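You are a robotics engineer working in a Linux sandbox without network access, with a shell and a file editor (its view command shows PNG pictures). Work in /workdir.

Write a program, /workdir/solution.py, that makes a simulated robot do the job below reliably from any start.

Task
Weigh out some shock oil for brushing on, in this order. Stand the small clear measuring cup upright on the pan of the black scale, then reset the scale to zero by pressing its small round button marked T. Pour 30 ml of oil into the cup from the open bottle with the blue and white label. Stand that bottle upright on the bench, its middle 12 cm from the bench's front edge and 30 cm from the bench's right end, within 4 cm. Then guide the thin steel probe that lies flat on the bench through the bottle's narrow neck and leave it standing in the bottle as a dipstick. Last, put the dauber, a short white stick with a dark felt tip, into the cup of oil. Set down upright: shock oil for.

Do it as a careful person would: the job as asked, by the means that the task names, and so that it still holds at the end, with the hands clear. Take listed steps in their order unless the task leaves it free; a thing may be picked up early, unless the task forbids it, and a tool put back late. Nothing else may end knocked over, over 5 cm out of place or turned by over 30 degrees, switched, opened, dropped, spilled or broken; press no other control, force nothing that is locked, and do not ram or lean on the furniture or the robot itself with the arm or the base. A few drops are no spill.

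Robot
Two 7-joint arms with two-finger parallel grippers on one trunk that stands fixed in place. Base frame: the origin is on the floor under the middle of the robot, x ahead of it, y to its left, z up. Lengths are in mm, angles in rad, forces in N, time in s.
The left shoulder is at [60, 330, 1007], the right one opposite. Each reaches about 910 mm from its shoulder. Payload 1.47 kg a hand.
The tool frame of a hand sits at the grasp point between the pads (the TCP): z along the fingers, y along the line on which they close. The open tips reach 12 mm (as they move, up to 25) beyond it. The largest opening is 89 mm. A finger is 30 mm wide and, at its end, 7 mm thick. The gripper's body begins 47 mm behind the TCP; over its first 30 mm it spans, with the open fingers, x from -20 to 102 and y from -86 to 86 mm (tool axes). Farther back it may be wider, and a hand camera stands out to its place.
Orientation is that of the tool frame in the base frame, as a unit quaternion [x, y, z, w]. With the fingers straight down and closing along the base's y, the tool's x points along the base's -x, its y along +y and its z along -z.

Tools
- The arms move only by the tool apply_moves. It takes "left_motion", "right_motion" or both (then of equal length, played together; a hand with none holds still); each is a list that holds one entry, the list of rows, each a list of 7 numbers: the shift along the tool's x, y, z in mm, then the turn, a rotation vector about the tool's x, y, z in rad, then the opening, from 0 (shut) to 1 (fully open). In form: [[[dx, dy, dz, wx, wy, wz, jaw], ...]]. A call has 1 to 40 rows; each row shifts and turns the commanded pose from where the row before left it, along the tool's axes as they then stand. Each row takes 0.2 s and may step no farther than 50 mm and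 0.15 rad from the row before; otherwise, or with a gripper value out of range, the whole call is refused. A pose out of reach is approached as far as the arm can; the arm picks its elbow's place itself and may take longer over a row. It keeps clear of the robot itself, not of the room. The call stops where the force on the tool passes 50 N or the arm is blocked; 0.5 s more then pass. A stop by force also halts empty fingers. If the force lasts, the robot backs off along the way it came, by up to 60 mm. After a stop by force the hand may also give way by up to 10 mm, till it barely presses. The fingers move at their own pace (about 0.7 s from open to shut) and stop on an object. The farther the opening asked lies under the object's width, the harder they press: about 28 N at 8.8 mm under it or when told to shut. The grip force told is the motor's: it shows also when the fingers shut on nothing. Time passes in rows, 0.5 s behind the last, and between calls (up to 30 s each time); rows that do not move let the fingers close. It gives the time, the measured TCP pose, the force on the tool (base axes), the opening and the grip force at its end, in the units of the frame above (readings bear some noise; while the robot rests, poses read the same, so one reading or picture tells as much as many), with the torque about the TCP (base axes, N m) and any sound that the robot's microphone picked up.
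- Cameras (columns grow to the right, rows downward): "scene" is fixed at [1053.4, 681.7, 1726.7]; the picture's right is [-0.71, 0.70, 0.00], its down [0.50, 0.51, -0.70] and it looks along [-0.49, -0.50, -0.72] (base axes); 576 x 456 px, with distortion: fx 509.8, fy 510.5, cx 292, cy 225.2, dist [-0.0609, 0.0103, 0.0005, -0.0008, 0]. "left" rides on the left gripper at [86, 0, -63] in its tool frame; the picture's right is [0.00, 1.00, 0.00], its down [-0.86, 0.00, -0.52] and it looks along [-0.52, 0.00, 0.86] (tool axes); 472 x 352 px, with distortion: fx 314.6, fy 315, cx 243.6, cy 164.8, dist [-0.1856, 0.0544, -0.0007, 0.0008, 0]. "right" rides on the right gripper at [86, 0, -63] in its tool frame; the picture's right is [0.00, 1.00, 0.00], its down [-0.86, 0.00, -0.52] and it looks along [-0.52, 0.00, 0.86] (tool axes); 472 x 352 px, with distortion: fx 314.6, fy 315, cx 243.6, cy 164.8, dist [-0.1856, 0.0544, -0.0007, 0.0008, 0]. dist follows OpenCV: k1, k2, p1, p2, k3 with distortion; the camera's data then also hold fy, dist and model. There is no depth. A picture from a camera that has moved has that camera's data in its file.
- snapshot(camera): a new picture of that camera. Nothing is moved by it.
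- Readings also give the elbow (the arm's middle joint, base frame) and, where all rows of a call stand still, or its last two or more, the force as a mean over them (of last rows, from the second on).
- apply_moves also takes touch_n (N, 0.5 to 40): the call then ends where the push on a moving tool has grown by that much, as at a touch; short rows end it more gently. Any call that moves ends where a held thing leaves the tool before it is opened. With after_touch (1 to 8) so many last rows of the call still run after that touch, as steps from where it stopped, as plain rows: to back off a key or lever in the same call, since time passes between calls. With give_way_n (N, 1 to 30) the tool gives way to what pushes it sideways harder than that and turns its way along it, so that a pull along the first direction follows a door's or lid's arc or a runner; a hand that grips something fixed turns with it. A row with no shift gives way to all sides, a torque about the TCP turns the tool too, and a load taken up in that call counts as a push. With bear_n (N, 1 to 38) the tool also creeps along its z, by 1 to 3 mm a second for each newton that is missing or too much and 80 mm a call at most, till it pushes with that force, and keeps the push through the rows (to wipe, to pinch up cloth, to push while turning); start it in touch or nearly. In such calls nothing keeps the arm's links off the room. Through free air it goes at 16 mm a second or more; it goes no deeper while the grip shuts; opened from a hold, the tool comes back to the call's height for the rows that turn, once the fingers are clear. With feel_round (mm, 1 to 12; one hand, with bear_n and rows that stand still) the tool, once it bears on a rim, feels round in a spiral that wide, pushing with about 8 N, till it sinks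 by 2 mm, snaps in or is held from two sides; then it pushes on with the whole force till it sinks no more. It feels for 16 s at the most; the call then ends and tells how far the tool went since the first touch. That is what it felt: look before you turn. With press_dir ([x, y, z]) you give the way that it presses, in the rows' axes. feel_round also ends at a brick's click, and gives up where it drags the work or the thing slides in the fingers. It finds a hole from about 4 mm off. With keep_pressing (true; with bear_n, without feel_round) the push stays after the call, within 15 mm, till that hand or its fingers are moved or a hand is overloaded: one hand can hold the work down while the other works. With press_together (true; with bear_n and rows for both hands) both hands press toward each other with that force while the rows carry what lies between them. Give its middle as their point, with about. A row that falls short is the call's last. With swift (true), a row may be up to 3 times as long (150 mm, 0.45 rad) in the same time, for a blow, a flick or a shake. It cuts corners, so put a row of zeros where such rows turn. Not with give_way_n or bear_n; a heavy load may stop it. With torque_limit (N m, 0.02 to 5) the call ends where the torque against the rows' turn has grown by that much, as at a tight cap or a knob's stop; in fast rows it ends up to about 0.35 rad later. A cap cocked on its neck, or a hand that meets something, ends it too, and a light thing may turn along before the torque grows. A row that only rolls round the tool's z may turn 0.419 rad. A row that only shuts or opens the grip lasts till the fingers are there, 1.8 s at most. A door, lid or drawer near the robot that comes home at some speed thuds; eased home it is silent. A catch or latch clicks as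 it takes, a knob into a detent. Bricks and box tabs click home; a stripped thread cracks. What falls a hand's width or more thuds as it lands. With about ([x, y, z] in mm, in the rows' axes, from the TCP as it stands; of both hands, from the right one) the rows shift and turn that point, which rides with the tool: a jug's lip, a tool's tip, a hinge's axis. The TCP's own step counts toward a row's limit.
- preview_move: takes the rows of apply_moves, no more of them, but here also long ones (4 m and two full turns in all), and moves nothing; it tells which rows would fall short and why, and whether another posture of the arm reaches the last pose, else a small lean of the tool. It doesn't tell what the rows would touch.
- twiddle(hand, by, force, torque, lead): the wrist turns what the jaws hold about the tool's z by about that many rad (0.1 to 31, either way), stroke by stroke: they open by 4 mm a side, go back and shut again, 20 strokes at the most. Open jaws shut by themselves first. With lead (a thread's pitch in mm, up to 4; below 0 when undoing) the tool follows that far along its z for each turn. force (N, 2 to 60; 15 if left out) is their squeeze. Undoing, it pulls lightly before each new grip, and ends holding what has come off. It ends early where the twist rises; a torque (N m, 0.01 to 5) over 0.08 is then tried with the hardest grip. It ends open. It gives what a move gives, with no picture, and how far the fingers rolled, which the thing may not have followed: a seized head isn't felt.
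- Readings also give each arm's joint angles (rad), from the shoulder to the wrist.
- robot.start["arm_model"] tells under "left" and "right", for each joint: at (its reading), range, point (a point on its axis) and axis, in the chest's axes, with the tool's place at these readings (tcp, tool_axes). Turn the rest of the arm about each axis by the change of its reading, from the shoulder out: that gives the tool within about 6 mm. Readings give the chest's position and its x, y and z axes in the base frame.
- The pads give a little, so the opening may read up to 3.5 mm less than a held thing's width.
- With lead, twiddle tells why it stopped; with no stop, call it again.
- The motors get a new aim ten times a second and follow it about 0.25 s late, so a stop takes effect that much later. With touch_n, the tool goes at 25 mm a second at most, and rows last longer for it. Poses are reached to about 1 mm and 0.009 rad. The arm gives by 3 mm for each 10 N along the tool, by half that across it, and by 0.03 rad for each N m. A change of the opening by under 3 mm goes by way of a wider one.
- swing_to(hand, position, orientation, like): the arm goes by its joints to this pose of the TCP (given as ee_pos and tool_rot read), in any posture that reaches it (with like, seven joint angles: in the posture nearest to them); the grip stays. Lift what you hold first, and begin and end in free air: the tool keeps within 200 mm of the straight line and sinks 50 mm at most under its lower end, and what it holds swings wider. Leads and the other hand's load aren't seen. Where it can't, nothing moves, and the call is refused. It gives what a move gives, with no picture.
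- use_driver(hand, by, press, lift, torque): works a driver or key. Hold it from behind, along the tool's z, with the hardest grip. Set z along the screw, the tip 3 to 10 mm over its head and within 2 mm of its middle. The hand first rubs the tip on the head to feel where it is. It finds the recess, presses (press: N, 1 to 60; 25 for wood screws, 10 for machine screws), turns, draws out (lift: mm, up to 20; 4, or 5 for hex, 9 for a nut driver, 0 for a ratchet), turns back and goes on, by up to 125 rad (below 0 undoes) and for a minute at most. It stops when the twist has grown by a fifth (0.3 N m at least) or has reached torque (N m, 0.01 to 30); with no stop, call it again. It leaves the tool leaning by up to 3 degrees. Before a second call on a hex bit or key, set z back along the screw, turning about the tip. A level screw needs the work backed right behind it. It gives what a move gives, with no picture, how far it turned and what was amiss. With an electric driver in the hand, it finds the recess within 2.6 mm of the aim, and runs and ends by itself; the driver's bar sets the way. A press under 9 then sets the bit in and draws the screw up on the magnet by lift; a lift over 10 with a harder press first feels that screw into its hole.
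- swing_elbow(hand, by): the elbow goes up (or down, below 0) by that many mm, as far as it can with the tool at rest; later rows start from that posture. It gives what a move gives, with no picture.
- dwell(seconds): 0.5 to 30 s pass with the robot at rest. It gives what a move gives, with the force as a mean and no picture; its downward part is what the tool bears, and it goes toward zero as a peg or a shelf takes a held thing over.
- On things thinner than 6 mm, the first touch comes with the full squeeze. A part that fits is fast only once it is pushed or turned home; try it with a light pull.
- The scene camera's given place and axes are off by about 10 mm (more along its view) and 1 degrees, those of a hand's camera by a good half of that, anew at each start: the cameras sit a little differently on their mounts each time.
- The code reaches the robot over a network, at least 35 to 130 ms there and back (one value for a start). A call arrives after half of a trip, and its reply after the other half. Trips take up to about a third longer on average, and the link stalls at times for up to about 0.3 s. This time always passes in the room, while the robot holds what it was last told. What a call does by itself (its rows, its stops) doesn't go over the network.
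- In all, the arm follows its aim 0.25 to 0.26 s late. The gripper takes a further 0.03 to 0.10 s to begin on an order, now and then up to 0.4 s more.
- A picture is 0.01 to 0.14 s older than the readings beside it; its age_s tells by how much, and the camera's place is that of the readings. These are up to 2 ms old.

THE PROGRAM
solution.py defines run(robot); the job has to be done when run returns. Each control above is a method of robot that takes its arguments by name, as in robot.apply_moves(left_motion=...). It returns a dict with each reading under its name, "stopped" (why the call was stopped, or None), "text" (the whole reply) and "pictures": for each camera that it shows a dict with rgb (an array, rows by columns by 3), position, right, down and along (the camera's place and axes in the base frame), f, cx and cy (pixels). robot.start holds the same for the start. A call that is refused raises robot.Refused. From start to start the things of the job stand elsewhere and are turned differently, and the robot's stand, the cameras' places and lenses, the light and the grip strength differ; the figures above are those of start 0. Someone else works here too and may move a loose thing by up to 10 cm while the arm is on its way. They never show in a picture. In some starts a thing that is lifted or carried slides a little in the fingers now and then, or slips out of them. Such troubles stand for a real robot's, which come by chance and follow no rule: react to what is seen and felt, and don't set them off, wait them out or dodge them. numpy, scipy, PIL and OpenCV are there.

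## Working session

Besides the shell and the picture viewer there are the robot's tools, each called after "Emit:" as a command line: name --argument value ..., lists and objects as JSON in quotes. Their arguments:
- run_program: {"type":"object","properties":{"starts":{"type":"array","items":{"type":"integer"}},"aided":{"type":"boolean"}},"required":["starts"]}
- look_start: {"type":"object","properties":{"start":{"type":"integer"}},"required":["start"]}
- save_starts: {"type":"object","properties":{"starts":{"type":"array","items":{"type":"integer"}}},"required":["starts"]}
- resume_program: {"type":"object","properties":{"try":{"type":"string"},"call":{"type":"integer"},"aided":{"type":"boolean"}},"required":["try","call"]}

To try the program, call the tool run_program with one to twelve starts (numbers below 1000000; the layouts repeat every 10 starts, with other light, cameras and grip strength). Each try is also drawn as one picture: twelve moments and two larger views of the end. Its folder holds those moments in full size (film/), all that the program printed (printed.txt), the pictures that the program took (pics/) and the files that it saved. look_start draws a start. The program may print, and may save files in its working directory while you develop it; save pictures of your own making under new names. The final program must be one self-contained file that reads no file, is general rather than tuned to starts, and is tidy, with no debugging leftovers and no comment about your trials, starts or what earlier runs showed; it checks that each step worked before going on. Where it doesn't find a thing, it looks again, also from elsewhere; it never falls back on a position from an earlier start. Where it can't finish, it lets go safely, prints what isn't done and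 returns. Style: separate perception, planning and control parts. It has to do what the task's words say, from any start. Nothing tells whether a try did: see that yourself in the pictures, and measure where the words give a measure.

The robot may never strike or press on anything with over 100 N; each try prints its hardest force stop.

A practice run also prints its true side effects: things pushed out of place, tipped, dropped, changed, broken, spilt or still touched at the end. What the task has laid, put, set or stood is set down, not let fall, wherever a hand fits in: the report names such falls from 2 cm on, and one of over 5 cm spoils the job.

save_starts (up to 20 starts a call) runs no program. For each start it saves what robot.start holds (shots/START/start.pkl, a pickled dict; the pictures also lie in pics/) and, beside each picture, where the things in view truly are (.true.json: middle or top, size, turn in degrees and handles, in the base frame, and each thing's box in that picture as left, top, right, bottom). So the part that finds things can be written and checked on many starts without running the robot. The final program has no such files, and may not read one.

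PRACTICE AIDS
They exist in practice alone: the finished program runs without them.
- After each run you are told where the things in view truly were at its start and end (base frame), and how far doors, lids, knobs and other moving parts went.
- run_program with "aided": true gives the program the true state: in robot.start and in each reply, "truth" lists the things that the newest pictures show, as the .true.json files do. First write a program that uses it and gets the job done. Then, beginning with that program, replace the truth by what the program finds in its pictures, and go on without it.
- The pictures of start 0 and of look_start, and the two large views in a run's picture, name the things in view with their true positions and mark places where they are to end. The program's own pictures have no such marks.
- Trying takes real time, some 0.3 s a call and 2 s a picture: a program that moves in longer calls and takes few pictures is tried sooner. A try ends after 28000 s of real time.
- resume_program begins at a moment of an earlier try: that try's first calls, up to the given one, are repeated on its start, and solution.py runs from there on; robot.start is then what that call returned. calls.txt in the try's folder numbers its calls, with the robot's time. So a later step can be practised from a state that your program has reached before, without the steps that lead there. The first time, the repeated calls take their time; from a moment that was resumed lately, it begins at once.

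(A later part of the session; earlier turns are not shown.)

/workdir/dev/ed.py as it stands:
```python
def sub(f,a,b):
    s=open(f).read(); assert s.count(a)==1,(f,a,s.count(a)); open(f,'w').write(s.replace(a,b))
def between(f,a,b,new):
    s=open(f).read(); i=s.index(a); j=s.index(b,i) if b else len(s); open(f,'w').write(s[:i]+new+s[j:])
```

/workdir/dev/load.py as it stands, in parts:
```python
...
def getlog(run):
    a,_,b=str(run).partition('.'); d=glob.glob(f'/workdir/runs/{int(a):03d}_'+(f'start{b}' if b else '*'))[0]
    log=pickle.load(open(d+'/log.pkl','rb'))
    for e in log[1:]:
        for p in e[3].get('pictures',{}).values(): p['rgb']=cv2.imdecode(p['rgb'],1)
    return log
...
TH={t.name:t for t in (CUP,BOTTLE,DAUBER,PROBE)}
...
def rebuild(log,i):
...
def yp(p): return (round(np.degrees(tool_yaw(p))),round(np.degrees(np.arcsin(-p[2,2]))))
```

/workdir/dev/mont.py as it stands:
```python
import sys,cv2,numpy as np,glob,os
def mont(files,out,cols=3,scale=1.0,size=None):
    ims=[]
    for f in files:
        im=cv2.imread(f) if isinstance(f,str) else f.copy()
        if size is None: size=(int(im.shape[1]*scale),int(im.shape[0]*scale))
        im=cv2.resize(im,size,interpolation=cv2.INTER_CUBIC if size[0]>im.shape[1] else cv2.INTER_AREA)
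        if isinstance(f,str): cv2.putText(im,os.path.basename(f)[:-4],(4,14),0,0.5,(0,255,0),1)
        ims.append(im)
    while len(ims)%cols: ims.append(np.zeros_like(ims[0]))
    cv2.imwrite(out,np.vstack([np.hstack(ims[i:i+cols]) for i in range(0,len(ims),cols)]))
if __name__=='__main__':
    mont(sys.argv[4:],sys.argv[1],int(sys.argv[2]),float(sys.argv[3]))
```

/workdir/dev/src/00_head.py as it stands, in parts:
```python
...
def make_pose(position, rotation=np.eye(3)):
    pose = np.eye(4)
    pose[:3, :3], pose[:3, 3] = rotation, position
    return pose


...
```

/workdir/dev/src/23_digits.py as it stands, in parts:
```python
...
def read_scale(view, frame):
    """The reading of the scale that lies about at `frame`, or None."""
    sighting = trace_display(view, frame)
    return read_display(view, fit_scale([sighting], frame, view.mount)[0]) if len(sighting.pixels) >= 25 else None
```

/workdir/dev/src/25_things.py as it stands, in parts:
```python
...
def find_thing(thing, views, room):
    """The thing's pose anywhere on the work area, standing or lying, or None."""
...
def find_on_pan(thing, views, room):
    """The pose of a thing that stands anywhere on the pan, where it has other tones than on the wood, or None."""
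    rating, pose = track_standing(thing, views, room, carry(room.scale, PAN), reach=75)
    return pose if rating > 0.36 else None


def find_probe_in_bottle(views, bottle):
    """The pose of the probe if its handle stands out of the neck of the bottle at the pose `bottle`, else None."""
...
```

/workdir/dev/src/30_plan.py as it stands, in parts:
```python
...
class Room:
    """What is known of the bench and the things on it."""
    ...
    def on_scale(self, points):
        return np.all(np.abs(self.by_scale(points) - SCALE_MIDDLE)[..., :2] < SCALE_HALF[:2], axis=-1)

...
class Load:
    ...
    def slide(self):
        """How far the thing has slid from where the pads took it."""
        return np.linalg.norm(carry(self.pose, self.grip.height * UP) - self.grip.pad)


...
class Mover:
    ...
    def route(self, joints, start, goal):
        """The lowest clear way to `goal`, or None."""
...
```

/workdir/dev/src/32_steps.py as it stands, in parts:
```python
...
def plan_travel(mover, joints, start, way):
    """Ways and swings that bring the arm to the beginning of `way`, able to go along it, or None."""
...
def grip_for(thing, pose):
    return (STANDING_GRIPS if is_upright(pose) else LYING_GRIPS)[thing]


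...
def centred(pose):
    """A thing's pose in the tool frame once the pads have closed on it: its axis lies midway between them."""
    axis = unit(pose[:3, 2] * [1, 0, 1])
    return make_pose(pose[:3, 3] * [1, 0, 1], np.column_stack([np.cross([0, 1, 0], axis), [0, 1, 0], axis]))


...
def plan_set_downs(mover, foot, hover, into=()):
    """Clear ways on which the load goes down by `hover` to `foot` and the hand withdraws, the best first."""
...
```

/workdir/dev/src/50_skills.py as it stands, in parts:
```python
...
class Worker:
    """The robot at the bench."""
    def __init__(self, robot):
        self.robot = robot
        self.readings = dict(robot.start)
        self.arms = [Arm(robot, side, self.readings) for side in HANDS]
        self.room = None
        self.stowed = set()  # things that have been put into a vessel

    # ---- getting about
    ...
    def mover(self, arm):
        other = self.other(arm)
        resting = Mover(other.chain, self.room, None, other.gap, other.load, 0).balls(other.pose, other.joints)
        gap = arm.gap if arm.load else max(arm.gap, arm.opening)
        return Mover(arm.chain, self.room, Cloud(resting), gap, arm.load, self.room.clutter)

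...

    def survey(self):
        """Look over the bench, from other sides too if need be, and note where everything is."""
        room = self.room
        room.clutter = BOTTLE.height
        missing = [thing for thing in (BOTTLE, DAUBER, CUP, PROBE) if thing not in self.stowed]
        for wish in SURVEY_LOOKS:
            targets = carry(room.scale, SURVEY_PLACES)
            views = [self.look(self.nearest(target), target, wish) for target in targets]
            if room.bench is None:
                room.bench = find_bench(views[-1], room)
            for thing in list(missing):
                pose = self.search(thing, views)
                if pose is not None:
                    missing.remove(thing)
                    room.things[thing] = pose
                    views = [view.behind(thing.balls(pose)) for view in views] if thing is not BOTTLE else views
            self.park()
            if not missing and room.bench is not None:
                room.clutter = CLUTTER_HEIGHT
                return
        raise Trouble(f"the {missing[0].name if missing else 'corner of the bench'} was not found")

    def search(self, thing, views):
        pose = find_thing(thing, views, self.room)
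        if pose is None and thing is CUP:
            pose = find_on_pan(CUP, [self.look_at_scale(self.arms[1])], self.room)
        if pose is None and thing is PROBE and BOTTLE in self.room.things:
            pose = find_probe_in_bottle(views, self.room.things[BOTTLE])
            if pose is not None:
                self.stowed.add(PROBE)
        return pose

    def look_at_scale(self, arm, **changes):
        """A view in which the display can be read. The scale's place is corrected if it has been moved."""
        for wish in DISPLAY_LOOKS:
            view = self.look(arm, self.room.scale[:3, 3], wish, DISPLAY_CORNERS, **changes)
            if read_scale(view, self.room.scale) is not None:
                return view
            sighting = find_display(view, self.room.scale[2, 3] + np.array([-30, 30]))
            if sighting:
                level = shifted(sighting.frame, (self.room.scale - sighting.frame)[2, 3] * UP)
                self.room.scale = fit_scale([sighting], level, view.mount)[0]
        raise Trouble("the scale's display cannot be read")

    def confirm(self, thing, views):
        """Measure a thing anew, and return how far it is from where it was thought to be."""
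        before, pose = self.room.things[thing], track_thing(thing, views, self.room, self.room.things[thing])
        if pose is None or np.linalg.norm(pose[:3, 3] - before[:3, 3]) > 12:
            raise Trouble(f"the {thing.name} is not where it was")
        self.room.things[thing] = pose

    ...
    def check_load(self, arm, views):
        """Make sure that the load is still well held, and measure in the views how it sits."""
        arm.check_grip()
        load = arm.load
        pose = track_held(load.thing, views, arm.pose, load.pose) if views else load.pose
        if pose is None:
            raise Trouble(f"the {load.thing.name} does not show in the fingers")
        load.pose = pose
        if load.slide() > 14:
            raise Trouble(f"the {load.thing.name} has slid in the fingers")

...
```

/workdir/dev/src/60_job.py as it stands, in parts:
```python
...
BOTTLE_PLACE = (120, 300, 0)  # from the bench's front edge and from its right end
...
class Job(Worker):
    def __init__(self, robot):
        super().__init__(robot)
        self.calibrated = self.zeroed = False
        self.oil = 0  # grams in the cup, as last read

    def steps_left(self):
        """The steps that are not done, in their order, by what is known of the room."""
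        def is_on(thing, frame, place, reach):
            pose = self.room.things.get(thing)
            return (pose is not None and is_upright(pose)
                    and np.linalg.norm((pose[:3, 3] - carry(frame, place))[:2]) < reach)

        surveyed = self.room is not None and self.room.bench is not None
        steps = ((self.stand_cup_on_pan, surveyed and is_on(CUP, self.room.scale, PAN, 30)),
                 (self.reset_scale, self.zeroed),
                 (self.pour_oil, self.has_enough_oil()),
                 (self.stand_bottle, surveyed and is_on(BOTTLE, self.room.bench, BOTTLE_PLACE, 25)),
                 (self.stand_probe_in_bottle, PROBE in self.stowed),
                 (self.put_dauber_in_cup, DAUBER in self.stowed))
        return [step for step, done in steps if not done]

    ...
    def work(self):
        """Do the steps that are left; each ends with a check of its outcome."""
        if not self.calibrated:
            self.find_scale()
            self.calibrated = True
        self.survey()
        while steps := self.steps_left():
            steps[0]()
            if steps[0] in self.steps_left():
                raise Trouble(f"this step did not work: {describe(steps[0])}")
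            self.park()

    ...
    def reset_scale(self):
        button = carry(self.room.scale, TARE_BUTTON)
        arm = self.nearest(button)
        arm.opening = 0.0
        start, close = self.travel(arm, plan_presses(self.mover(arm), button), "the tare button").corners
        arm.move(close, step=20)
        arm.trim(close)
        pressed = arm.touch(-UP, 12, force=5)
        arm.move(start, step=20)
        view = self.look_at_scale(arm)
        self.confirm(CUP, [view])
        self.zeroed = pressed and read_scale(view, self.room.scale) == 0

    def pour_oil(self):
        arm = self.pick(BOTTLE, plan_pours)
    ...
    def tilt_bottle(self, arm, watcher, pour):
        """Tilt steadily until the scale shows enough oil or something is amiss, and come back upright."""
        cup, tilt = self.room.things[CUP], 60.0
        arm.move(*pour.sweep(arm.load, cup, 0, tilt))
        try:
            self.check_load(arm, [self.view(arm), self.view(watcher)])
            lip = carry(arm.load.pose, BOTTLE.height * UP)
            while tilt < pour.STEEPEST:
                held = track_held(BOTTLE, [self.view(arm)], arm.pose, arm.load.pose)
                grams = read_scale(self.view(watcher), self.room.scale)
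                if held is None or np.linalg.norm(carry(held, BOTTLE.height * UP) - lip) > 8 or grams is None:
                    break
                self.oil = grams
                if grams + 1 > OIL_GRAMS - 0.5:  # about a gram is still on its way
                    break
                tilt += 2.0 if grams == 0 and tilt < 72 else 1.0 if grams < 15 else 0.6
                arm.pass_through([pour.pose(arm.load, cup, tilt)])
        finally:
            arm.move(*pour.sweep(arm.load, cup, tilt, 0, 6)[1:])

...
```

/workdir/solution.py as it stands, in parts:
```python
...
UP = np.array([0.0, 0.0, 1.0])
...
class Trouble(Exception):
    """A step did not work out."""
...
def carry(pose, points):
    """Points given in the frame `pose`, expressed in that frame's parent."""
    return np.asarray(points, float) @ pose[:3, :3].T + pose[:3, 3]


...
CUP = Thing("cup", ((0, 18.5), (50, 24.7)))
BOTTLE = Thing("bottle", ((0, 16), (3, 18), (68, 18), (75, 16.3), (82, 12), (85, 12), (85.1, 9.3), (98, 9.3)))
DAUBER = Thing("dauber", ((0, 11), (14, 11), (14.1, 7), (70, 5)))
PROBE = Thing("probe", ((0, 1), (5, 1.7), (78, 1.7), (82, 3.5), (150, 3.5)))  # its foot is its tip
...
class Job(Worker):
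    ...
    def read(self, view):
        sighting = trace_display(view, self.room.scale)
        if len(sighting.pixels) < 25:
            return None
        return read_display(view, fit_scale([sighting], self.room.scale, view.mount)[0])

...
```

```bash
cd /workdir/dev; python3 - <<'E'
from ed import *
f='src/50_skills.py'
sub(f,''' for view in views] if thing is not BOTTLE else views''',''' for view in views]''')
between(f,'    def search(self','    def look_at_scale(','''    def search(self, thing, views):
        room = self.room
        if thing is CUP and (CUP not in room.things or room.on_scale(room.things[CUP][:3, 3])) and self.cup_taken:
            pose = find_on_pan(CUP, [self.look_at_scale(self.arms[1])], room)
            if pose is not None:
                return pose
        pose = find_thing(thing, views, room)
        if pose is None and thing is PROBE and BOTTLE in room.things:
            pose = find_probe_in_bottle(views, room.things[BOTTLE])
            if pose is not None:
                self.stowed.add(PROBE)
        return pose

''')
between(f,'    def search(self','    def look_at_scale(','''    def search(self, thing, views):
        """The thing's pose, or None. The cup may be on the scale and the probe in the bottle."""
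        room = self.room
        searches = [lambda: find_thing(thing, views, room)]
        if thing is CUP:
            searches.append(lambda: find_on_pan(CUP, [self.look_at_scale(self.arms[1])], room))
            if CUP in room.things and room.on_scale(room.things[CUP][:3, 3]):
                searches.reverse()
        if thing is PROBE and BOTTLE in room.things:
            searches.append(lambda: find_probe_in_bottle(views, room.things[BOTTLE]))
        return next((pose for search in searches if (pose := search()) is not None), None)

''')
sub(f,'''        self.stowed = set()  # things that have been put into a vessel
''','')
sub(f,'''    def survey(self):
        """Look over the bench, from other sides too if need be, and note where everything is."""
''','''    def survey(self, things):
        """Look over the bench, from other sides too if need be, and note where the things are."""
''')
sub(f,'''        missing = [thing for thing in (BOTTLE, DAUBER, CUP, PROBE) if thing not in self.stowed]
''','''        missing = list(things)
''')
sub(f,'''        """Measure a thing anew, and return how far it is from where it was thought to be."""''','''        """Make sure that a thing is where it is thought to be, and measure its pose anew."""''')
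f='src/60_job.py'
sub(f,'self.calibrated = self.zeroed = False','self.calibrated = self.zeroed = self.dauber_in_cup = False')
sub(f,'(self.stand_probe_in_bottle, PROBE in self.stowed)','(self.stand_probe_in_bottle, surveyed and is_on(PROBE, self.room.bench, BOTTLE_PLACE, 60))')
sub(f,'(self.put_dauber_in_cup, DAUBER in self.stowed)','(self.put_dauber_in_cup, self.dauber_in_cup)')
sub(f,'        self.survey()\n','        self.survey([BOTTLE, CUP, PROBE] if self.dauber_in_cup else [BOTTLE, DAUBER, CUP, PROBE])\n')
sub(f,'''        if pose is not None:
            self.room.things[PROBE] = pose
            self.stowed.add(PROBE)
''','''        if pose is None:
            raise Trouble("the probe does not show in the bottle's neck")
        self.room.things[PROBE] = pose
''')
sub(f,'''        self.confirm(CUP, [view])
        if read_scale(view, self.room.scale) > self.oil + 2:
            self.stowed.add(DAUBER)
''','''        self.dauber_in_cup = read_scale(view, self.room.scale) > self.oil + 2
        self.confirm(CUP, [view])
''')
sub(f,'''            while tilt < pour.STEEPEST:
''','''            while tilt < min(pour.STEEPEST, 93 + 0.4 * self.oil):  # beyond this the oil is not reaching the scale
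''')
E
cat > dbg.py <<'E'


import pickle, time, sys, traceback
np.set_printoptions(precision=1,suppress=True,linewidth=200)
rad=np.radians
NAMES={CUP:'measuring cup',BOTTLE:'shock oil bottle',DAUBER:'felt dauber',PROBE:'steel probe'}
class Spy:
    """logs every call"""
    def __init__(s,robot):
        s._r=robot; s.start=robot.start; s.Refused=robot.Refused; s.log=[('start',None,{},robot.start,{})]; s.truth={}; s.t=0; s.job=None; s.held=set(); s.notes=[]
        s._take(robot.start,'')
    def _take(s,r,st):
        held={NAMES[a.load.thing] for a in s.job.arms if a.load} if s.job else set()
        for t in r.get('truth',[]):
            n=t['name']; o=s.truth.get(n)
            if o and 'centre' in t and n not in held|s.held:
                d=np.subtract(t['centre'],o['centre'])
                if np.linalg.norm(d)>8: print('  [%d] JUMP'%len(s.log),n,d,st[:30],'hand',round(min(np.linalg.norm(a.pose[:3,3]-o['centre']) for a in s.job.arms)))
            s.truth[n]=t; s.held.discard(n)
        s.held|=held
        s.t=r.get('t',s.t)
    def __getattr__(s,name):
        f=getattr(s._r,name)
        def g(**k):
            try: r=f(**k)
            except s.Refused as e: print('  [%d] refused'%len(s.log),name,str(e)[:100]); s.notes.append((len(s.log),name,k,str(e))); raise
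            fr=sys._getframe(1); st=[]
            while fr is not None and fr.f_code.co_name not in ('run','work'): st.append(fr.f_code.co_name); fr=fr.f_back
            st='/'.join(x for x in st[::-1] if x[0]!='<' and x not in ('play','pass_through','take'))
            s._take(r,st)
            j=s.job; info={}
            if name=='snapshot' and j is not None and j.room is not None:
                info=dict(mount={a.side:a.mount for a in j.arms},scale=j.room.scale,bench=j.room.bench,things={t.name:p for t,p in j.room.things.items()},
                  load={a.side:(a.load.thing.name,a.load.pose,a.load.origin) for a in j.arms if a.load},pose={a.side:a.pose for a in j.arms},gap={a.side:a.gap for a in j.arms},joints={a.side:a.joints for a in j.arms})
            q=dict(r)
            if 'pictures' in q: q['pictures']={c:{**p,'rgb':cv2.imencode('.png',p['rgb'])[1]} for c,p in q['pictures'].items()}
            s.log.append((name,st,{a:b for a,b in k.items() if 'motion' not in a},q,info))
            if r.get('heard') and 'reset_scale' not in st: print('  [%d]'%(len(s.log)-1),'heard',r['heard'])
            return r
        return g
    def save(s):
        pickle.dump(s.log,open('log.pkl','wb')); pickle.dump(s.notes,open('notes.pkl','wb'))
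SPY=None
def _err(what,thing,pose,tol):
    t=SPY.truth.get(NAMES[thing]) if 'truth' in SPY.start else None
    if t and pose is not None:
        e=carry(pose,thing.height/2*UP)-t['centre']; a=np.degrees(np.arccos(np.clip(pose[2,2],-1,1)))-t['tilt']
        if np.linalg.norm(e)>tol or (abs(a)>5 and thing is not PROBE): print('  [%d] err'%(len(SPY.log)-1),what,thing.name,e,round(a))
def _wrap(cls,name,after):
    f=getattr(cls,name)
    def g(self,*a,**k):
        r=f(self,*a,**k); after(self,r,*a); return r
    g.__name__='<'+name; g.__code__=g.__code__.replace(co_name='<w>'); setattr(cls,name,g)
_wrap(Worker,'confirm',lambda w,r,thing,views:_err('confirm',thing,w.room.things[thing],4.5))
_wrap(Worker,'search',lambda w,r,thing,views:_err('search',thing,r,6) if r is not None else print('  [%d] miss'%len(SPY.log),thing.name))
_wrap(Worker,'check_load',lambda w,r,arm,views:(_err('load',arm.load.thing,arm.pose@arm.load.pose,5.5), arm.load.slide()>4.5 and print('  [%d] slide'%len(SPY.log),arm.load.thing.name,round(arm.load.slide()))))
_ti=Trouble.__init__
def _ti2(self,*a): _ti(self,*a); print('  [%d] %s:'%(len(SPY.log)-1,SPY.log[-1][1]),end=' ')
Trouble.__init__=_ti2
_run=run; _init=Worker.__init__
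def _init2(self,robot):
    _init(self,robot); robot.job=self
Worker.__init__=_init2
def run(robot):
    global SPY
    SPY=spy=Spy(robot)
    try: _run(spy)
    except Exception: print(traceback.format_exc()[-700:])
    finally: spy.save(); print('t',round(spy.t),'calls',len(spy.log))
E
cat src/*.py dbg.py > ../solution.py; python3 -c "
exec(open('../solution.py').read())"; awk 'length>120{print FILENAME": "FNR}' src/*.py; cat t_plan.py
```

```text
src/25_things.py: 215
src/30_plan.py: 239
exec(open('load.py').read())
def truth_room(s):
    th=truth0(s%10)
    r=Room(make_pose(np.array(th['kitchen scale pan']['top'])-PAN)); r.clutter=20
    b=th['bench front']['top']; r.corner=np.array([b[0]-125,b[1]-600,860.]); r.bench=make_pose(r.corner)
    for T,n in ((CUP,'measuring cup'),(BOTTLE,'shock oil bottle'),(DAUBER,'felt dauber')): r.things[T]=make_pose([*th[n]['centre'][:2],860])
    r.things[PROBE]=make_pose(np.array(th['steel probe']['centre'])+[75,0,0.5],turn([0,-np.pi/2,0]))
    return r
def chains(s):
    st=start(s); chest=make_pose(st["chest position"], np.array(st["chest axes"]).T)
    return {h:Chain(st['arm_model'][h],chest) for h in HANDS}
def rest(ch):
    side=np.sign(ch.shoulder[1]); return make_pose(ch.shoulder+[360,side*40,110],tool_axes(0,rad(60)))
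DBG=False
def yp(p): return (round(np.degrees(tool_yaw(p))),round(np.degrees(np.arcsin(-p[2,2]))))
def sim(room,C,verbose=True):
    def mover(h):
        o=C['left' if h=='right' else 'right']; p=rest(o); j=o.easy_postures(p)[0]
        b=Mover(o,room,None,89,None,20).balls(p,j)
        return Mover(C[h],room,Cloud(b),89,None,20)
    out=[]; pan=carry(room.scale,PAN); P_=functools.partial
    def take(h,T,plan):
        m=mover(h); w=next(plan_grasps(m,T,plan),None)
        if not w: raise Trouble('grasp '+T.name)
        g=w.corners[-1]; P=room.things.pop(T); load=Load(T,centred(np.linalg.inv(g)@P),P)
        out.append(f'{T.name}: {yp(g)} c{w.clearance:.0f} s{w.slack:.2f}')
        m=m.but(load=load,gap=GRIPS[T].width); up=shifted(g,45*UP); j=m.follow(w.joints,g,[up]).joints
        return m,j,up,plan
    def put(m,j,p,plan):
        for k,w in enumerate(plan(m)):
            legs=plan_travel(m,j,p,w)
            if legs: break
        else: raise Trouble('put '+m.load.thing.name)
        if w.pour: out.append(f'pour {np.degrees(w.pour.yaw):.0f},{np.degrees(w.pour.azimuth):.0f} k{k} s{w.slack:.2f} c{w.clearance:.0f}'); return legs[-1]
        out.append(f'-> {yp(w.corners[1])} k{k} l{len(legs)} s{w.slack:.2f} |'); room.things[m.load.thing]=make_pose(plan.keywords['foot'])
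    try:
        put(*take('left',CUP,P_(plan_set_downs,foot=pan,hover=30)))
        m,j,p,plan=take('left',BOTTLE,plan_pours); w=put(m,j,p,plan)
        goal=room.corner+[120,300,0]
        put(m,w.joints,w.corners[-1],P_(plan_set_downs,foot=goal,hover=45))
        put(*take('right',PROBE,P_(plan_set_downs,foot=goal+3*UP,hover=125,into=(BOTTLE,))))
        put(*take('left',DAUBER,P_(plan_set_downs,foot=pan+2*UP,hover=70,into=(CUP,))))
    except Trouble as e: out.append('FAIL '+str(e))
    return ' '.join(out)
if __name__=='__main__':
    for s in range(10):
        t=time.time(); print(s,sim(truth_room(s),chains(s)),round(time.time()-t,1))
```

Emit:
run_program --starts '[3,6,9]' --aided true

```text
start 3: the program ran to its end; ended at 501 s after 281 calls; force stops 0; side effects: none; picture: runs/014_start3/film.png
truly, at the start (base frame, mm): measuring cup middle [730.0, 225.0, 885.0], turned -107.0 degrees; kitchen scale pan top [638.0, 0.0, 878.0], turned -90.0 degrees; kitchen scale tare button middle [534.0, -55.0, 879.0], slid to -0.0 (shut 0.0, open 2.0); shock oil bottle middle [632.0, 245.0, 909.0], turned 54.0 degrees; bench front top [605.0, 100.0, 860.0], turned -90.0 degrees; steel probe middle [576.0, -320.0, 863.0], turned -90.0 degrees; shock oil top [632.0, 245.0, 864.0], turned 54.0 degrees; felt dauber middle [536.0, 281.0, 895.0], turned -118.0 degrees; kitchen scale middle [620.0, 0.0, 869.0], turned -90.0 degrees
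truly, at the end (base frame, mm): measuring cup middle [641.0, -1.0, 903.0], turned -98.0 degrees; kitchen scale pan top [638.0, 0.0, 878.0], turned -90.0 degrees; kitchen scale tare button middle [534.0, -55.0, 879.0], slid to -0.0 (shut 0.0, open 2.0); shock oil bottle middle [597.0, -199.0, 909.0], turned 108.0 degrees; bench front top [605.0, 100.0, 860.0], turned -90.0 degrees; steel probe middle [598.0, -196.0, 938.0], turned -167.0 degrees; shock oil top [597.0, -199.0, 864.0], turned 108.0 degrees; felt dauber middle [641.0, -2.0, 917.0], turned -142.0 degrees; pinion gear middle [747.0, 389.0, 865.0], turned -40.0 degrees; pinion gear middle [763.0, 428.0, 865.0], turned -90.0 degrees; oil bottle cap middle [770.0, 330.0, 867.0], turned -90.0 degrees; steering wheel of the transmitter middle [811.0, -218.0, 1016.0], turned to -0.0 degrees (shut 0.0, open 35.0); sponge middle [770.0, -253.0, 876.0]; pinion gear middle [786.0, 378.0, 865.0], turned 10.0 degrees
truly, parts that move: kitchen scale tare button slides from 0 (shut) to 2 (open) mm: -0 at the start, -0 to 1.5 on the way, -0 at the end; steering wheel of the transmitter turns from 0 (shut) to 35 (open) degrees: -0 at the start, -0 to -0 on the way, -0 at the end; transmitter switch slides from 0 (shut) to 8 (open) mm: 0 at the start, 0 to 0 on the way, 0 at the end; battery hatch turns from 0 (shut) to 150 (open) degrees: -0 at the start, -0 to -0 on the way, -0 at the end; throttle trigger slides from 0 (shut) to 12 (open) mm: -0 at the start, -0 to -0 on the way, -0 at the end
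go/set_o hand 217
  [269] JUMP spare wheel [ 21. -76.   0.] put_dauber_in_cup/let_go/set_o hand 268
  [270] JUMP spare wheel [-109.   57.    0.] put_dauber_in_cup/let_go/move hand 284
  [270] JUMP spare wheel [ 31. -88.   0.] put_dauber_in_cup/let_go/move hand 185
  [270] JUMP spare wheel [ 57. 107.   0.] put_dauber_in_cup/let_go/move hand 217
  [271] JUMP spare wheel [-88. -19.   0.] put_dauber_in_cup/park/travel/ hand 288
  [271] JUMP spare wheel [ 31. -88.   0.] put_dauber_in_cup/park/travel/ hand 214
  [272] JUMP spare wheel [-31.  88.   0.] put_dauber_in_cup/park/travel/ hand 307
  [272] JUMP spare wheel [ 31. -88.   0.] put_dauber_in_cup/park/travel/ hand 306
  [273] JUMP pinion gear [-16. -39.   0.] put_dauber_in_cup/park/travel/ hand 430
  [273] JUMP pinion gear [16. 39.  0.] put_dauber_in_cup/park/travel/ hand 415
  [273] JUMP pinion gear [ 23. -50.   0.] put_dauber_in_cup/park/travel/ hand 430
  [274] JUMP pinion gear [-39.  11.   0.] put_dauber_in_cup/park/travel/ hand 446
  [274] JUMP pinion gear [16. 39.  0.] put_dauber_in_cup/park/travel/ hand 415
  [274] JUMP pinion gear [ 23. -50.   0.] put_dauber_in_cup/park/travel/ hand 431
  [275] JUMP pinion gear [-39.  11.   0.] put_dauber_in_cup/look_at_scal hand 446
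  [275] JUMP pinion gear [16. 39.  0.] put_dauber_in_cup/look_at_scal hand 415
  [275] JUMP pinion gear [ 23. -50.   0.] put_dauber_in_cup/look_at_scal hand 431
  [276] JUMP spare wheel [-31.  88.   0.] put_dauber_in_cup/look_at_scal hand 586
  [276] JUMP spare wheel [ 31. -88.   0.] put_dauber_in_cup/look_at_scal hand 566
  [276] JUMP pinion gear [-39.  11.   0.] put_dauber_in_cup/look_at_scal hand 446
  [277] JUMP spare wheel [-31.  88.   0.] put_dauber_in_cup/look_at_scal hand 397
  [277] JUMP spare wheel [ 31. -88.   0.] put_dauber_in_cup/look_at_scal hand 384
  [278] JUMP spare wheel [-31.  88.   0.] put_dauber_in_cup/look_at_scal hand 359
  [278] JUMP spare wheel [ 31. -88.   0.] put_dauber_in_cup/look_at_scal hand 344
  [279] JUMP spare wheel [-31.  88.   0.] park/travel/move hand 359
  [279] JUMP spare wheel [ 31. -88.   0.] park/travel/move hand 344
  [280] JUMP pinion gear [16. 39.  0.] park/travel/swing hand 415
  [280] JUMP pinion gear [ 23. -50.   0.] park/travel/swing hand 431
  [281] JUMP pinion gear [-39.  11.   0.] park/travel/move hand 446
  [281] JUMP pinion gear [16. 39.  0.] park/travel/move hand 415
  [281] JUMP pinion gear [ 23. -50.   0.] park/travel/move hand 430
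Done, with 28 g of oil in the cup.
t 501 calls 282

start 6: the program ran to its end; ended at 585 s after 334 calls; force stops 0; side effects: dauber is still touched; picture: runs/014_start6/film.png
truly, at the start (base frame, mm): measuring cup middle [690.0, 164.0, 885.0], turned 130.0 degrees; kitchen scale pan top [738.0, 0.0, 878.0], turned -90.0 degrees; kitchen scale tare button middle [634.0, -55.0, 879.0], slid to -0.0 (shut 0.0, open 2.0); shock oil bottle middle [810.0, 238.0, 909.0], turned -121.0 degrees; bench front top [705.0, 100.0, 860.0], turned -90.0 degrees; steel probe middle [675.0, -320.0, 863.0], turned -90.0 degrees; shock oil top [810.0, 238.0, 864.0], turned -121.0 degrees; felt dauber middle [693.0, 438.0, 895.0], turned -104.0 degrees
truly, at the end (base frame, mm): measuring cup middle [737.0, -2.0, 903.0], turned 119.0 degrees; kitchen scale pan top [738.0, 0.0, 878.0], turned -90.0 degrees; kitchen scale tare button middle [634.0, -55.0, 879.0], slid to -0.0 (shut 0.0, open 2.0); shock oil bottle middle [697.0, -201.0, 909.0], turned -147.0 degrees; bench front top [705.0, 100.0, 860.0], turned -90.0 degrees; steel probe middle [698.0, -198.0, 938.0], turned -171.0 degrees; shock oil top [697.0, -201.0, 864.0], turned -147.0 degrees; felt dauber middle [627.0, 47.0, 1279.0], turned -146.0 degrees
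truly, parts that move: kitchen scale tare button slides from 0 (shut) to 2 (open) mm: -0 at the start, -0 to 1.4 on the way, -0 at the end; steering wheel of the transmitter turns from 0 (shut) to 35 (open) degrees: -0 at the start, -0 to -0 on the way, -0 at the end; transmitter switch slides from 0 (shut) to 8 (open) mm: 0 at the start, 0 to 0 on the way, 0 at the end; battery hatch turns from 0 (shut) to 150 (open) degrees: -0 at the start, -0 to -0 on the way, -0 at the end; throttle trigger slides from 0 (shut) to 12 (open) mm: -0 at the start, -0 to -0 on the way, -0 at the end
heel [ 21. -76.   0.] put_dauber_in_cup/bring/travel hand 437
  [317] JUMP spare wheel [-109.   57.    0.] put_dauber_in_cup/bring/travel hand 386
  [317] JUMP spare wheel [ 31. -88.   0.] put_dauber_in_cup/bring/travel hand 315
  [317] JUMP spare wheel [ 57. 107.   0.] put_dauber_in_cup/bring/travel hand 336
  [317] JUMP spare wheel [ 21. -76.   0.] put_dauber_in_cup/bring/travel hand 374
  [318] refused swing_to it found no way there; nothing moved
  [317] put_dauber_in_cup/bring/travel/move: Mishap: the left arm has no clear way to the place for the dauber.
  [318] JUMP spare wheel [-109.   57.    0.] wind_up/free_hands/put_back/br hand 400
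  [318] JUMP spare wheel [ 31. -88.   0.] wind_up/free_hands/put_back/br hand 331
  [318] JUMP spare wheel [ 57. 107.   0.] wind_up/free_hands/put_back/br hand 351
  [318] JUMP spare wheel [ 21. -76.   0.] wind_up/free_hands/put_back/br hand 388
  [319] refused swing_to it found no way there; nothing moved
  [318] wind_up/free_hands/put_back/bring/travel/move: Mishap: the left arm has no clear way to the place for the dauber.
  [319] JUMP spare wheel [-109.   57.    0.] wind_up/free_hands/put_back/br hand 414
  [320] refused swing_to it found no way there; nothing moved
  [319] wind_up/free_hands/put_back/bring/travel/move: Mishap: the left arm has no clear way to the place for the dauber.
  [321] refused swing_to it found no way there; nothing moved
  [320] wind_up/free_hands/put_back/bring/travel/move: Mishap: the left arm has no clear way to the place for the dauber.
  [322] refused swing_to it found no way there; nothing moved
  [321] wind_up/free_hands/put_back/bring/travel/move: Mishap: the left arm has no clear way to the place for the dauber.
  [323] refused swing_to it found no way there; nothing moved
  [322] wind_up/free_hands/put_back/bring/travel/move: Mishap: the left arm has no clear way to the place for the dauber.
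  [324] refused swing_to it found no way there; nothing moved
  [323] wind_up/free_hands/put_back/bring/travel/move: Mishap: the left arm has no clear way to the place for the dauber.
  [325] refused swing_to it found no way there; nothing moved
  [324] wind_up/free_hands/put_back/bring/travel/move: Mishap: the left arm has no clear way to the place for the dauber.
  [326] refused swing_to it found no way there; nothing moved
  [325] wind_up/free_hands/put_back/bring/travel/move: Mishap: the left arm has no clear way to the place for the dauber.
Not done: put dauber in cup.
t 585 calls 326

start 9: the program ran to its end; ended at 504 s after 299 calls; force stops 0; side effects: none; picture: runs/014_start9/film.png
truly, at the start (base frame, mm): measuring cup middle [747.0, 197.0, 885.0], turned -125.0 degrees; kitchen scale pan top [688.0, 50.0, 878.0], turned -90.0 degrees; kitchen scale tare button middle [584.0, -5.0, 879.0], slid to -0.0 (shut 0.0, open 2.0); shock oil bottle middle [676.0, 268.0, 909.0], turned 74.0 degrees; bench front top [655.0, 150.0, 860.0], turned -90.0 degrees; steel probe middle [625.0, -270.0, 863.0], turned -90.0 degrees; shock oil top [676.0, 268.0, 864.0], turned 74.0 degrees; felt dauber middle [561.0, 164.0, 895.0], turned 117.0 degrees
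truly, at the end (base frame, mm): measuring cup middle [688.0, 49.0, 903.0], turned -153.0 degrees; kitchen scale pan top [688.0, 50.0, 878.0], turned -90.0 degrees; kitchen scale tare button middle [584.0, -5.0, 879.0], slid to -0.0 (shut 0.0, open 2.0); shock oil bottle middle [645.0, -151.0, 909.0], turned 39.0 degrees; bench front top [655.0, 150.0, 860.0], turned -90.0 degrees; steel probe middle [642.0, -150.0, 938.0], turned -166.0 degrees; shock oil top [645.0, -151.0, 864.0], turned 39.0 degrees; felt dauber middle [685.0, 47.0, 917.0], turned 112.0 degrees
truly, parts that move: kitchen scale tare button slides from 0 (shut) to 2 (open) mm: -0 at the start, -0 to 1.5 on the way, -0 at the end; steering wheel of the transmitter turns from 0 (shut) to 35 (open) degrees: -0 at the start, -0 to -0 on the way, -0 at the end; transmitter switch slides from 0 (shut) to 8 (open) mm: 0 at the start, 0 to 0 on the way, 0 at the end; battery hatch turns from 0 (shut) to 150 (open) degrees: -0 at the start, -0 to -0 on the way, -0 at the end; throttle trigger slides from 0 (shut) to 12 (open) mm: -0 at the start, -0 to -0 on the way, -0 at the end
el [ 31. -88.   0.] put_dauber_in_cup/view hand 226
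  [283] JUMP spare wheel [ 57. 107.   0.] put_dauber_in_cup/view hand 251
  [284] JUMP spare wheel [-88. -19.   0.] put_dauber_in_cup/move hand 298
  [284] JUMP spare wheel [ 31. -88.   0.] put_dauber_in_cup/move hand 226
  [284] JUMP spare wheel [ 57. 107.   0.] put_dauber_in_cup/move hand 251
  [285] JUMP spare wheel [-88. -19.   0.] put_dauber_in_cup/stand/move hand 295
  [285] JUMP spare wheel [ 31. -88.   0.] put_dauber_in_cup/stand/move hand 223
  [285] JUMP spare wheel [ 57. 107.   0.] put_dauber_in_cup/stand/move hand 247
  [285] JUMP spare wheel [ 21. -76.   0.] put_dauber_in_cup/stand/move hand 295
  [286] JUMP spare wheel [-109.   57.    0.] put_dauber_in_cup/stand/touch hand 285
  [286] JUMP spare wheel [ 31. -88.   0.] put_dauber_in_cup/stand/touch hand 190
  [286] JUMP spare wheel [ 57. 107.   0.] put_dauber_in_cup/stand/touch hand 218
  [286] JUMP spare wheel [ 21. -76.   0.] put_dauber_in_cup/stand/touch hand 271
  [287] JUMP spare wheel [-109.   57.    0.] put_dauber_in_cup/let_go/set_o hand 282
  [287] JUMP spare wheel [ 31. -88.   0.] put_dauber_in_cup/let_go/set_o hand 186
  [287] JUMP spare wheel [ 57. 107.   0.] put_dauber_in_cup/let_go/set_o hand 215
  [287] JUMP spare wheel [ 21. -76.   0.] put_dauber_in_cup/let_go/set_o hand 268
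  [288] JUMP spare wheel [-109.   57.    0.] put_dauber_in_cup/let_go/move hand 282
  [288] JUMP spare wheel [ 31. -88.   0.] put_dauber_in_cup/let_go/move hand 186
  [288] JUMP spare wheel [ 57. 107.   0.] put_dauber_in_cup/let_go/move hand 215
  [289] JUMP spare wheel [ -57. -107.    0.] put_dauber_in_cup/park/travel/ hand 288
  [289] JUMP spare wheel [-31.  88.   0.] put_dauber_in_cup/park/travel/ hand 239
  [290] JUMP spare wheel [ 31. -88.   0.] put_dauber_in_cup/park/travel/ hand 309
  [290] JUMP spare wheel [-31.  88.   0.] put_dauber_in_cup/park/travel/ hand 308
  [294] JUMP spare wheel [ 31. -88.   0.] put_dauber_in_cup/look_at_scal hand 571
  [295] JUMP spare wheel [-31.  88.   0.] put_dauber_in_cup/look_at_scal hand 397
  [295] JUMP spare wheel [ 31. -88.   0.] put_dauber_in_cup/look_at_scal hand 384
  [296] JUMP spare wheel [-31.  88.   0.] put_dauber_in_cup/look_at_scal hand 359
  [296] JUMP spare wheel [ 31. -88.   0.] put_dauber_in_cup/look_at_scal hand 345
  [297] JUMP spare wheel [-31.  88.   0.] park/travel/move hand 359
  [297] JUMP spare wheel [ 31. -88.   0.] park/travel/move hand 345
Done, with 29 g of oil in the cup.
t 504 calls 300
```

```bash
cd /workdir/dev; sed -i "s/if o and 'centre' in t and n not in/if o and n in NAMES.values() and n not in/" dbg.py; for s in 3 6 9; do echo == $s; grep -v "JUMP spare\|JUMP pinion" ../runs/014_start$s/printed.txt | cut -c1-170 | head -14; done; cat calls.py; cat t_swing.py | head -40; python3 - <<'E'
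from load import *
log=getlog('14.6'); notes=pickle.load(open('/workdir/runs/014_start6/notes.pkl','rb'))
for i in range(305,319): 
    e=log[i]
    if e[0]!='snapshot': r=e[3]; print(i,e[1],np.array(r['left_ee_pos']),np.array(r['left_joint angles']))
for n in notes[:3]: print(n[0],np.array(n[2]['position']),np.array(n[2]['like']),yp(make_pose(np.zeros(3),Rotation.from_quat(n[2]['orientation']).as_matrix())))
print(np.array(log[317][3]['right_ee_pos']))
E
```

```text
== 3
  [74] err load cup [ 0.6 -0.9 -3.3] 6
  [75] slide cup 5
  [223] err confirm probe [5.  0.3 0.8] 1
  [265] slide dauber 5
Done, with 28 g of oil in the cup.
t 501 calls 282
== 6
  [210] err confirm probe [ 4.9 -1.6 -0.2] 1
  [214] JUMP steel probe [ 0. -8.  1.] stand_probe_in_bottle/pick/set hand 48
  [227] slide probe 6
  [243] JUMP shock absorber [39.  0.  0.] put_dauber_in_cup/pick/travel/ hand 587
  [244] JUMP shock absorber [-39.   0.   0.] put_dauber_in_cup/pick/reach_f hand 349
  [244] JUMP shock absorber [39.  0.  0.] put_dauber_in_cup/pick/reach_f hand 326
  [245] JUMP shock absorber [-39.   0.   0.] put_dauber_in_cup/pick/reach_f hand 349
  [245] JUMP shock absorber [39.  0.  0.] put_dauber_in_cup/pick/reach_f hand 326
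  [246] JUMP shock absorber [-39.   0.   0.] put_dauber_in_cup/pick/reach_f hand 333
  [246] JUMP shock absorber [39.  0.  0.] put_dauber_in_cup/pick/reach_f hand 308
  [247] JUMP shock absorber [-39.   0.   0.] put_dauber_in_cup/pick/reach_f hand 333
  [247] JUMP shock absorber [39.  0.  0.] put_dauber_in_cup/pick/reach_f hand 308
  [248] JUMP shock absorber [-39.   0.   0.] put_dauber_in_cup/pick/reach_f hand 322
  [248] JUMP shock absorber [39.  0.  0.] put_dauber_in_cup/pick/reach_f hand 297
== 9
  [55] miss dauber
  [245] JUMP steel probe [ 0. -9.  0.] stand_probe_in_bottle/pick/set hand 51
Done, with 29 g of oil in the cup.
t 504 calls 300
from load import *
import sys
lo,hi=int(sys.argv[2]),int(sys.argv[3]); t=0
for i,(n,st,k,r,info) in enumerate(getlog(sys.argv[1])):
    if lo<=i<hi:
        if n=='snapshot': print(i,'snap',k['camera'],st[-30:],[(t['name'][-6:],t['centre'],t.get('tilt')) for t in r.get('truth',[]) if t['name'] in ('measuring cup','shock oil bottle','felt dauber','steel probe')])
        elif 't' in r: print(i,round(r['t'],1),n[:5],st[-40:],*[f"| {np.round(r[h+'_ee_pos'],1)} g{r[h+'_finger_gap']:.1f} F{np.round(r[h+'_wrist_force'],1)}" for h in HANDS],(r.get('stopped') or '')[:80],r.get('heard') or '')
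exec(open('load.py').read())
for run in ('006_start0','007_start0'):
    log=pickle.load(open(f'/workdir/runs/{run}/log.pkl','rb')); t=0
    for n,tag,k,r in log:
        if n=='swing_to':
            print(run,k['hand'],round(r['t']-t,1),np.array(k['like']),np.array(r[k['hand']+'_joint angles'])-k['like'])
        t=r.get('t',t)
    print(r.keys())
s=start(0); print(np.array(s['arm_model']['left']['range']))
print(len(hand_balls(89)))
305 put_dauber_in_cup/pick/travel/move [ 595.4  124.4 1007. ] [ 0.34  0.36  0.08  1.46 -0.11  1.35 -1.31]
307 put_dauber_in_cup/pick/reach_for/move [594.1 126.3 943.9] [ 0.33  0.38  0.08  1.61 -0.12  1.18 -1.29]
309 put_dauber_in_cup/pick/reach_for/move [594.8 126.  890.3] [ 0.33  0.43  0.08  1.7  -0.13  1.04 -1.28]
311 put_dauber_in_cup/pick/touch [594.7 126.  885.7] [ 0.32  0.43  0.08  1.71 -0.14  1.03 -1.28]
312 put_dauber_in_cup/pick/move [594.4 125.7 886.9] [ 0.32  0.43  0.08  1.7  -0.14  1.03 -1.28]
313 put_dauber_in_cup/pick/set_opening [594.5 125.6 887. ] [ 0.32  0.43  0.08  1.7  -0.14  1.03 -1.28]
314 put_dauber_in_cup/pick/move [594.2 126.  931.5] [ 0.32  0.39  0.09  1.64 -0.13  1.14 -1.29]
315 put_dauber_in_cup/bring/travel/move [ 594.4  126.  1060.1] [ 0.32  0.36  0.1   1.31 -0.12  1.5  -1.32]
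316 put_dauber_in_cup/bring/travel/swing [ 716.7    0.4 1129.8] [ 1.53  1.08 -1.47  1.5   3.03  0.14 -1.96]
317 put_dauber_in_cup/bring/travel/move [ 716.4    0.  1149.8] [ 0.72  0.66 -0.11  0.88  2.46 -0.61 -2.31]
318 wind_up/free_hands/put_back/bring/travel/move [ 716.6    0.3 1170.3] [ 0.65  0.72 -0.01  0.7   2.48 -0.71 -2.41]
318 [ 716.08   -5.58 1059.58] [ 0.67  0.89  0.17  1.33  1.   -1.08 -0.83] (4, 0)
319 [ 594.5   125.6  1059.58] [ 0.4   0.36 -0.    1.31 -0.08  1.49 -1.35] (-100, 85)
320 [ 594.5   125.6  1059.58] [ 0.4   0.36 -0.    1.31 -0.08  1.49 -1.35] (-100, 85)
[ 419.6 -380.4 1120.2]
```

```bash
cd /workdir/dev; for s in 6; do grep -v "JUMP s[ph]\|JUMP pinion" ../runs/014_start$s/printed.txt | cut -c1-170 | head -16; done; python3 - <<'E'
from load import *
log=getlog('14.6')
for i in range(243,268): 
    e=log[i]; r=e[3]; t=[t for t in r.get('truth',[]) if t['name']=='felt dauber']
    print(i,e[1][-36:],*([round(r['t'],1),np.array(r['left_ee_pos']),r['left_finger_gap'],(r.get('stopped') or '')[:90]] if e[0]!='snapshot' else []),t and (t[0]['centre'],t[0]['tilt']),r.get('heard') or '')
E
```

```text
  [210] err confirm probe [ 4.9 -1.6 -0.2] 1
  [214] JUMP steel probe [ 0. -8.  1.] stand_probe_in_bottle/pick/set hand 48
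  [227] slide probe 6
  [252] heard thud
  [252] put_dauber_in_cup/bring/travel/move: Mishap: the left arm stopped: stopped in row 18 (left hand): the held thing left the tool; the commanded pose is now the meas
  [281] put_dauber_in_cup/pick/move: Mishap: the left arm has no clear way to the place for the dauber.
  [318] refused swing_to it found no way there; nothing moved
  [317] put_dauber_in_cup/bring/travel/move: Mishap: the left arm has no clear way to the place for the dauber.
  [319] refused swing_to it found no way there; nothing moved
  [318] wind_up/free_hands/put_back/bring/travel/move: Mishap: the left arm has no clear way to the place for the dauber.
  [320] refused swing_to it found no way there; nothing moved
  [319] wind_up/free_hands/put_back/bring/travel/move: Mishap: the left arm has no clear way to the place for the dauber.
  [321] refused swing_to it found no way there; nothing moved
  [320] wind_up/free_hands/put_back/bring/travel/move: Mishap: the left arm has no clear way to the place for the dauber.
  [322] refused swing_to it found no way there; nothing moved
  [321] wind_up/free_hands/put_back/bring/travel/move: Mishap: the left arm has no clear way to the place for the dauber.
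243 put_dauber_in_cup/pick/travel/move 398.0 [ 681.3  436.4 1007.7] 49.7  ([693.0, 438.0, 895.0], 0) 
244 ut_dauber_in_cup/pick/reach_for/view ([693.0, 438.0, 895.0], 0) 
245 ut_dauber_in_cup/pick/reach_for/move 399.7 [685.4 437.  969.7] 49.7  ([693.0, 438.0, 895.0], 0) 
246 ut_dauber_in_cup/pick/reach_for/view ([693.0, 438.0, 895.0], 0) 
247 ut_dauber_in_cup/pick/reach_for/move 402.1 [688.2 437.5 939.1] 49.7  ([693.0, 438.0, 895.0], 0) 
248 ut_dauber_in_cup/pick/reach_for/view ([693.0, 438.0, 895.0], 0) 
249 ut_dauber_in_cup/pick/reach_for/move 403.4 [689.2 438.2 939.5] 49.7  ([693.0, 438.0, 895.0], 0) 
250 put_dauber_in_cup/pick/set_opening 404.6 [689.3 438.  939.7] 10.7  ([693.0, 438.0, 895.0], 0) 
251 put_dauber_in_cup/pick/move 406.4 [689.1 437.3 983.7] 10.7  ([693.0, 438.0, 939.0], 0) 
252 put_dauber_in_cup/bring/travel/move 411.6 [ 730.7   26.4 1028.8] 0.0 stopped in row 18 (left hand): the held thing left the tool; the commanded pose is now the ([624.0, 140.0, 869.0], 96) thud
253 wind_up/free_hands/set_opening 413.0 [ 730.5   27.8 1028.8] 80.2  ([602.0, 149.0, 869.0], 96) 
254 wind_up/park/travel/move 416.5 [ 418.8  380.8 1121.6] 80.2  ([602.0, 149.0, 869.0], 96) 
255 survey/look/travel/move 418.8 [ 527.8  406.1 1026.2] 88.6  ([602.0, 149.0, 869.0], 96) 
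256 survey/look/view ([602.0, 149.0, 869.0], 96) 
257 survey/look/travel/move 420.9 [ 526.7  259.8 1025.2] 88.6  ([602.0, 149.0, 869.0], 96) 
258 survey/look/view ([602.0, 149.0, 869.0], 96) 
259 survey/look/travel/move 422.4 [ 526.7  260.2 1025.3] 88.6  ([602.0, 149.0, 869.0], 96) 
260 survey/look/travel/swing 425.1 [ 526.7  260.1 1025.3] 88.6  ([602.0, 149.0, 869.0], 96) 
261 survey/look/travel/move 426.3 [ 526.7  260.1 1025.3] 88.6  ([602.0, 149.0, 869.0], 96) 
262 survey/look/view ([602.0, 149.0, 869.0], 96) 
263 earch/look_at_scale/look/travel/move 439.7 [ 526.7  260.1 1025.3] 88.6  ([602.0, 149.0, 869.0], 96) 
264 arch/look_at_scale/look/travel/swing 441.8 [ 526.4  260.3 1025.4] 88.6  ([602.0, 149.0, 869.0], 96) 
265 earch/look_at_scale/look/travel/move 443.4 [ 526.6  260.1 1025.3] 88.6  ([602.0, 149.0, 869.0], 96) 
266 urvey/search/look_at_scale/look/view ([602.0, 149.0, 869.0], 96) 
267 survey/park/travel/move 453.9 [ 418.8  379.4 1121.9] 88.6  ([602.0, 149.0, 869.0], 96) 
```

```bash
cd /workdir/dev; python3 - <<'E'
from ed import *
between('load.py','def rebuild(','def yp(','''def rebuild(log,i):
    """state after call i; room as at the last snapshot"""
    class R: start=log[0][3]
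    w=Job(R); info=None
    for e in log[1:i+1]:
        if e[0]!='snapshot': w.readings.update(e[3])
        elif e[4]: info=e[4]
    w.room=Room(info['scale']); w.room.clutter=20; w.room.things={TH[n]:p for n,p in info['things'].items()}
    w.room.bench=info['bench']
    for a in w.arms:
        a.aim=a.pose; a.mount=info['mount'][a.side]; a.opening=a.gap
        if a.side in info['load']: n,p,o=info['load'][a.side]; a.load=Load(TH[n],grip_for(TH[n],o),p,o)
    return w
''')
E
cat > t_f.py <<'E'
from load import *
log=getlog('14.6')
for ig,i in ((280,281),(313,314)):
    w=rebuild(log,ig); a=w.arms[0]; P=w.room.things.pop(DAUBER); held=centred(np.linalg.inv(a.pose)@P); L=Load(DAUBER,grip_for(DAUBER,P),held,P)
    w=rebuild(log,i); a=w.arms[0]; w.room.things.pop(DAUBER); a.load=L; m=w.mover(a)
    print(log[i][1],a.pose[:3,3],yp(a.pose),a.joints,held[:3].round(2).tolist())
    for way in plan_set_downs(m,w.room.things[CUP][:3,3]+2*UP,70,into=(CUP,)):
        legs=plan_travel(m,a.joints,a.aim,way); d=m.route(a.joints,a.aim,way.corners[0])
        print(yp(way.corners[0]),way.first_joints,round(way.clearance),round(way.slack,2),legs and len(legs),d and d.joints)
E
python3 t_f.py
```

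```text
put_dauber_in_cup/pick/move [594.4 125.1 932.4] (-101, 85) [ 0.61  0.4  -0.25  1.63  0.01  1.15 -1.39] [[-0.0, 0.0, 1.0, -58.8], [0.0, 1.0, 0.0, -0.0], [-1.0, 0.0, -0.0, 20.44]]
put_dauber_in_cup/pick/move [594.2 126.  931.5] (-100, 85) [ 0.32  0.39  0.09  1.64 -0.13  1.14 -1.29] [[-0.0, 0.0, 1.0, -60.4], [0.0, 1.0, -0.0, 0.0], [-1.0, 0.0, -0.0, 20.73]]
(-11, 0) [ 0.63  0.81  0.02  1.71  0.52 -1.02 -0.31] 5 1.0 3 [-0.    1.15  1.05  1.63  0.27 -1.25 -1.05]
(4, 0) [ 0.67  0.98  0.16  1.34  0.94 -1.12 -0.73] 5 0.87 3 [ 1.53  1.56 -1.4   1.68  1.13 -0.19  0.44]
```

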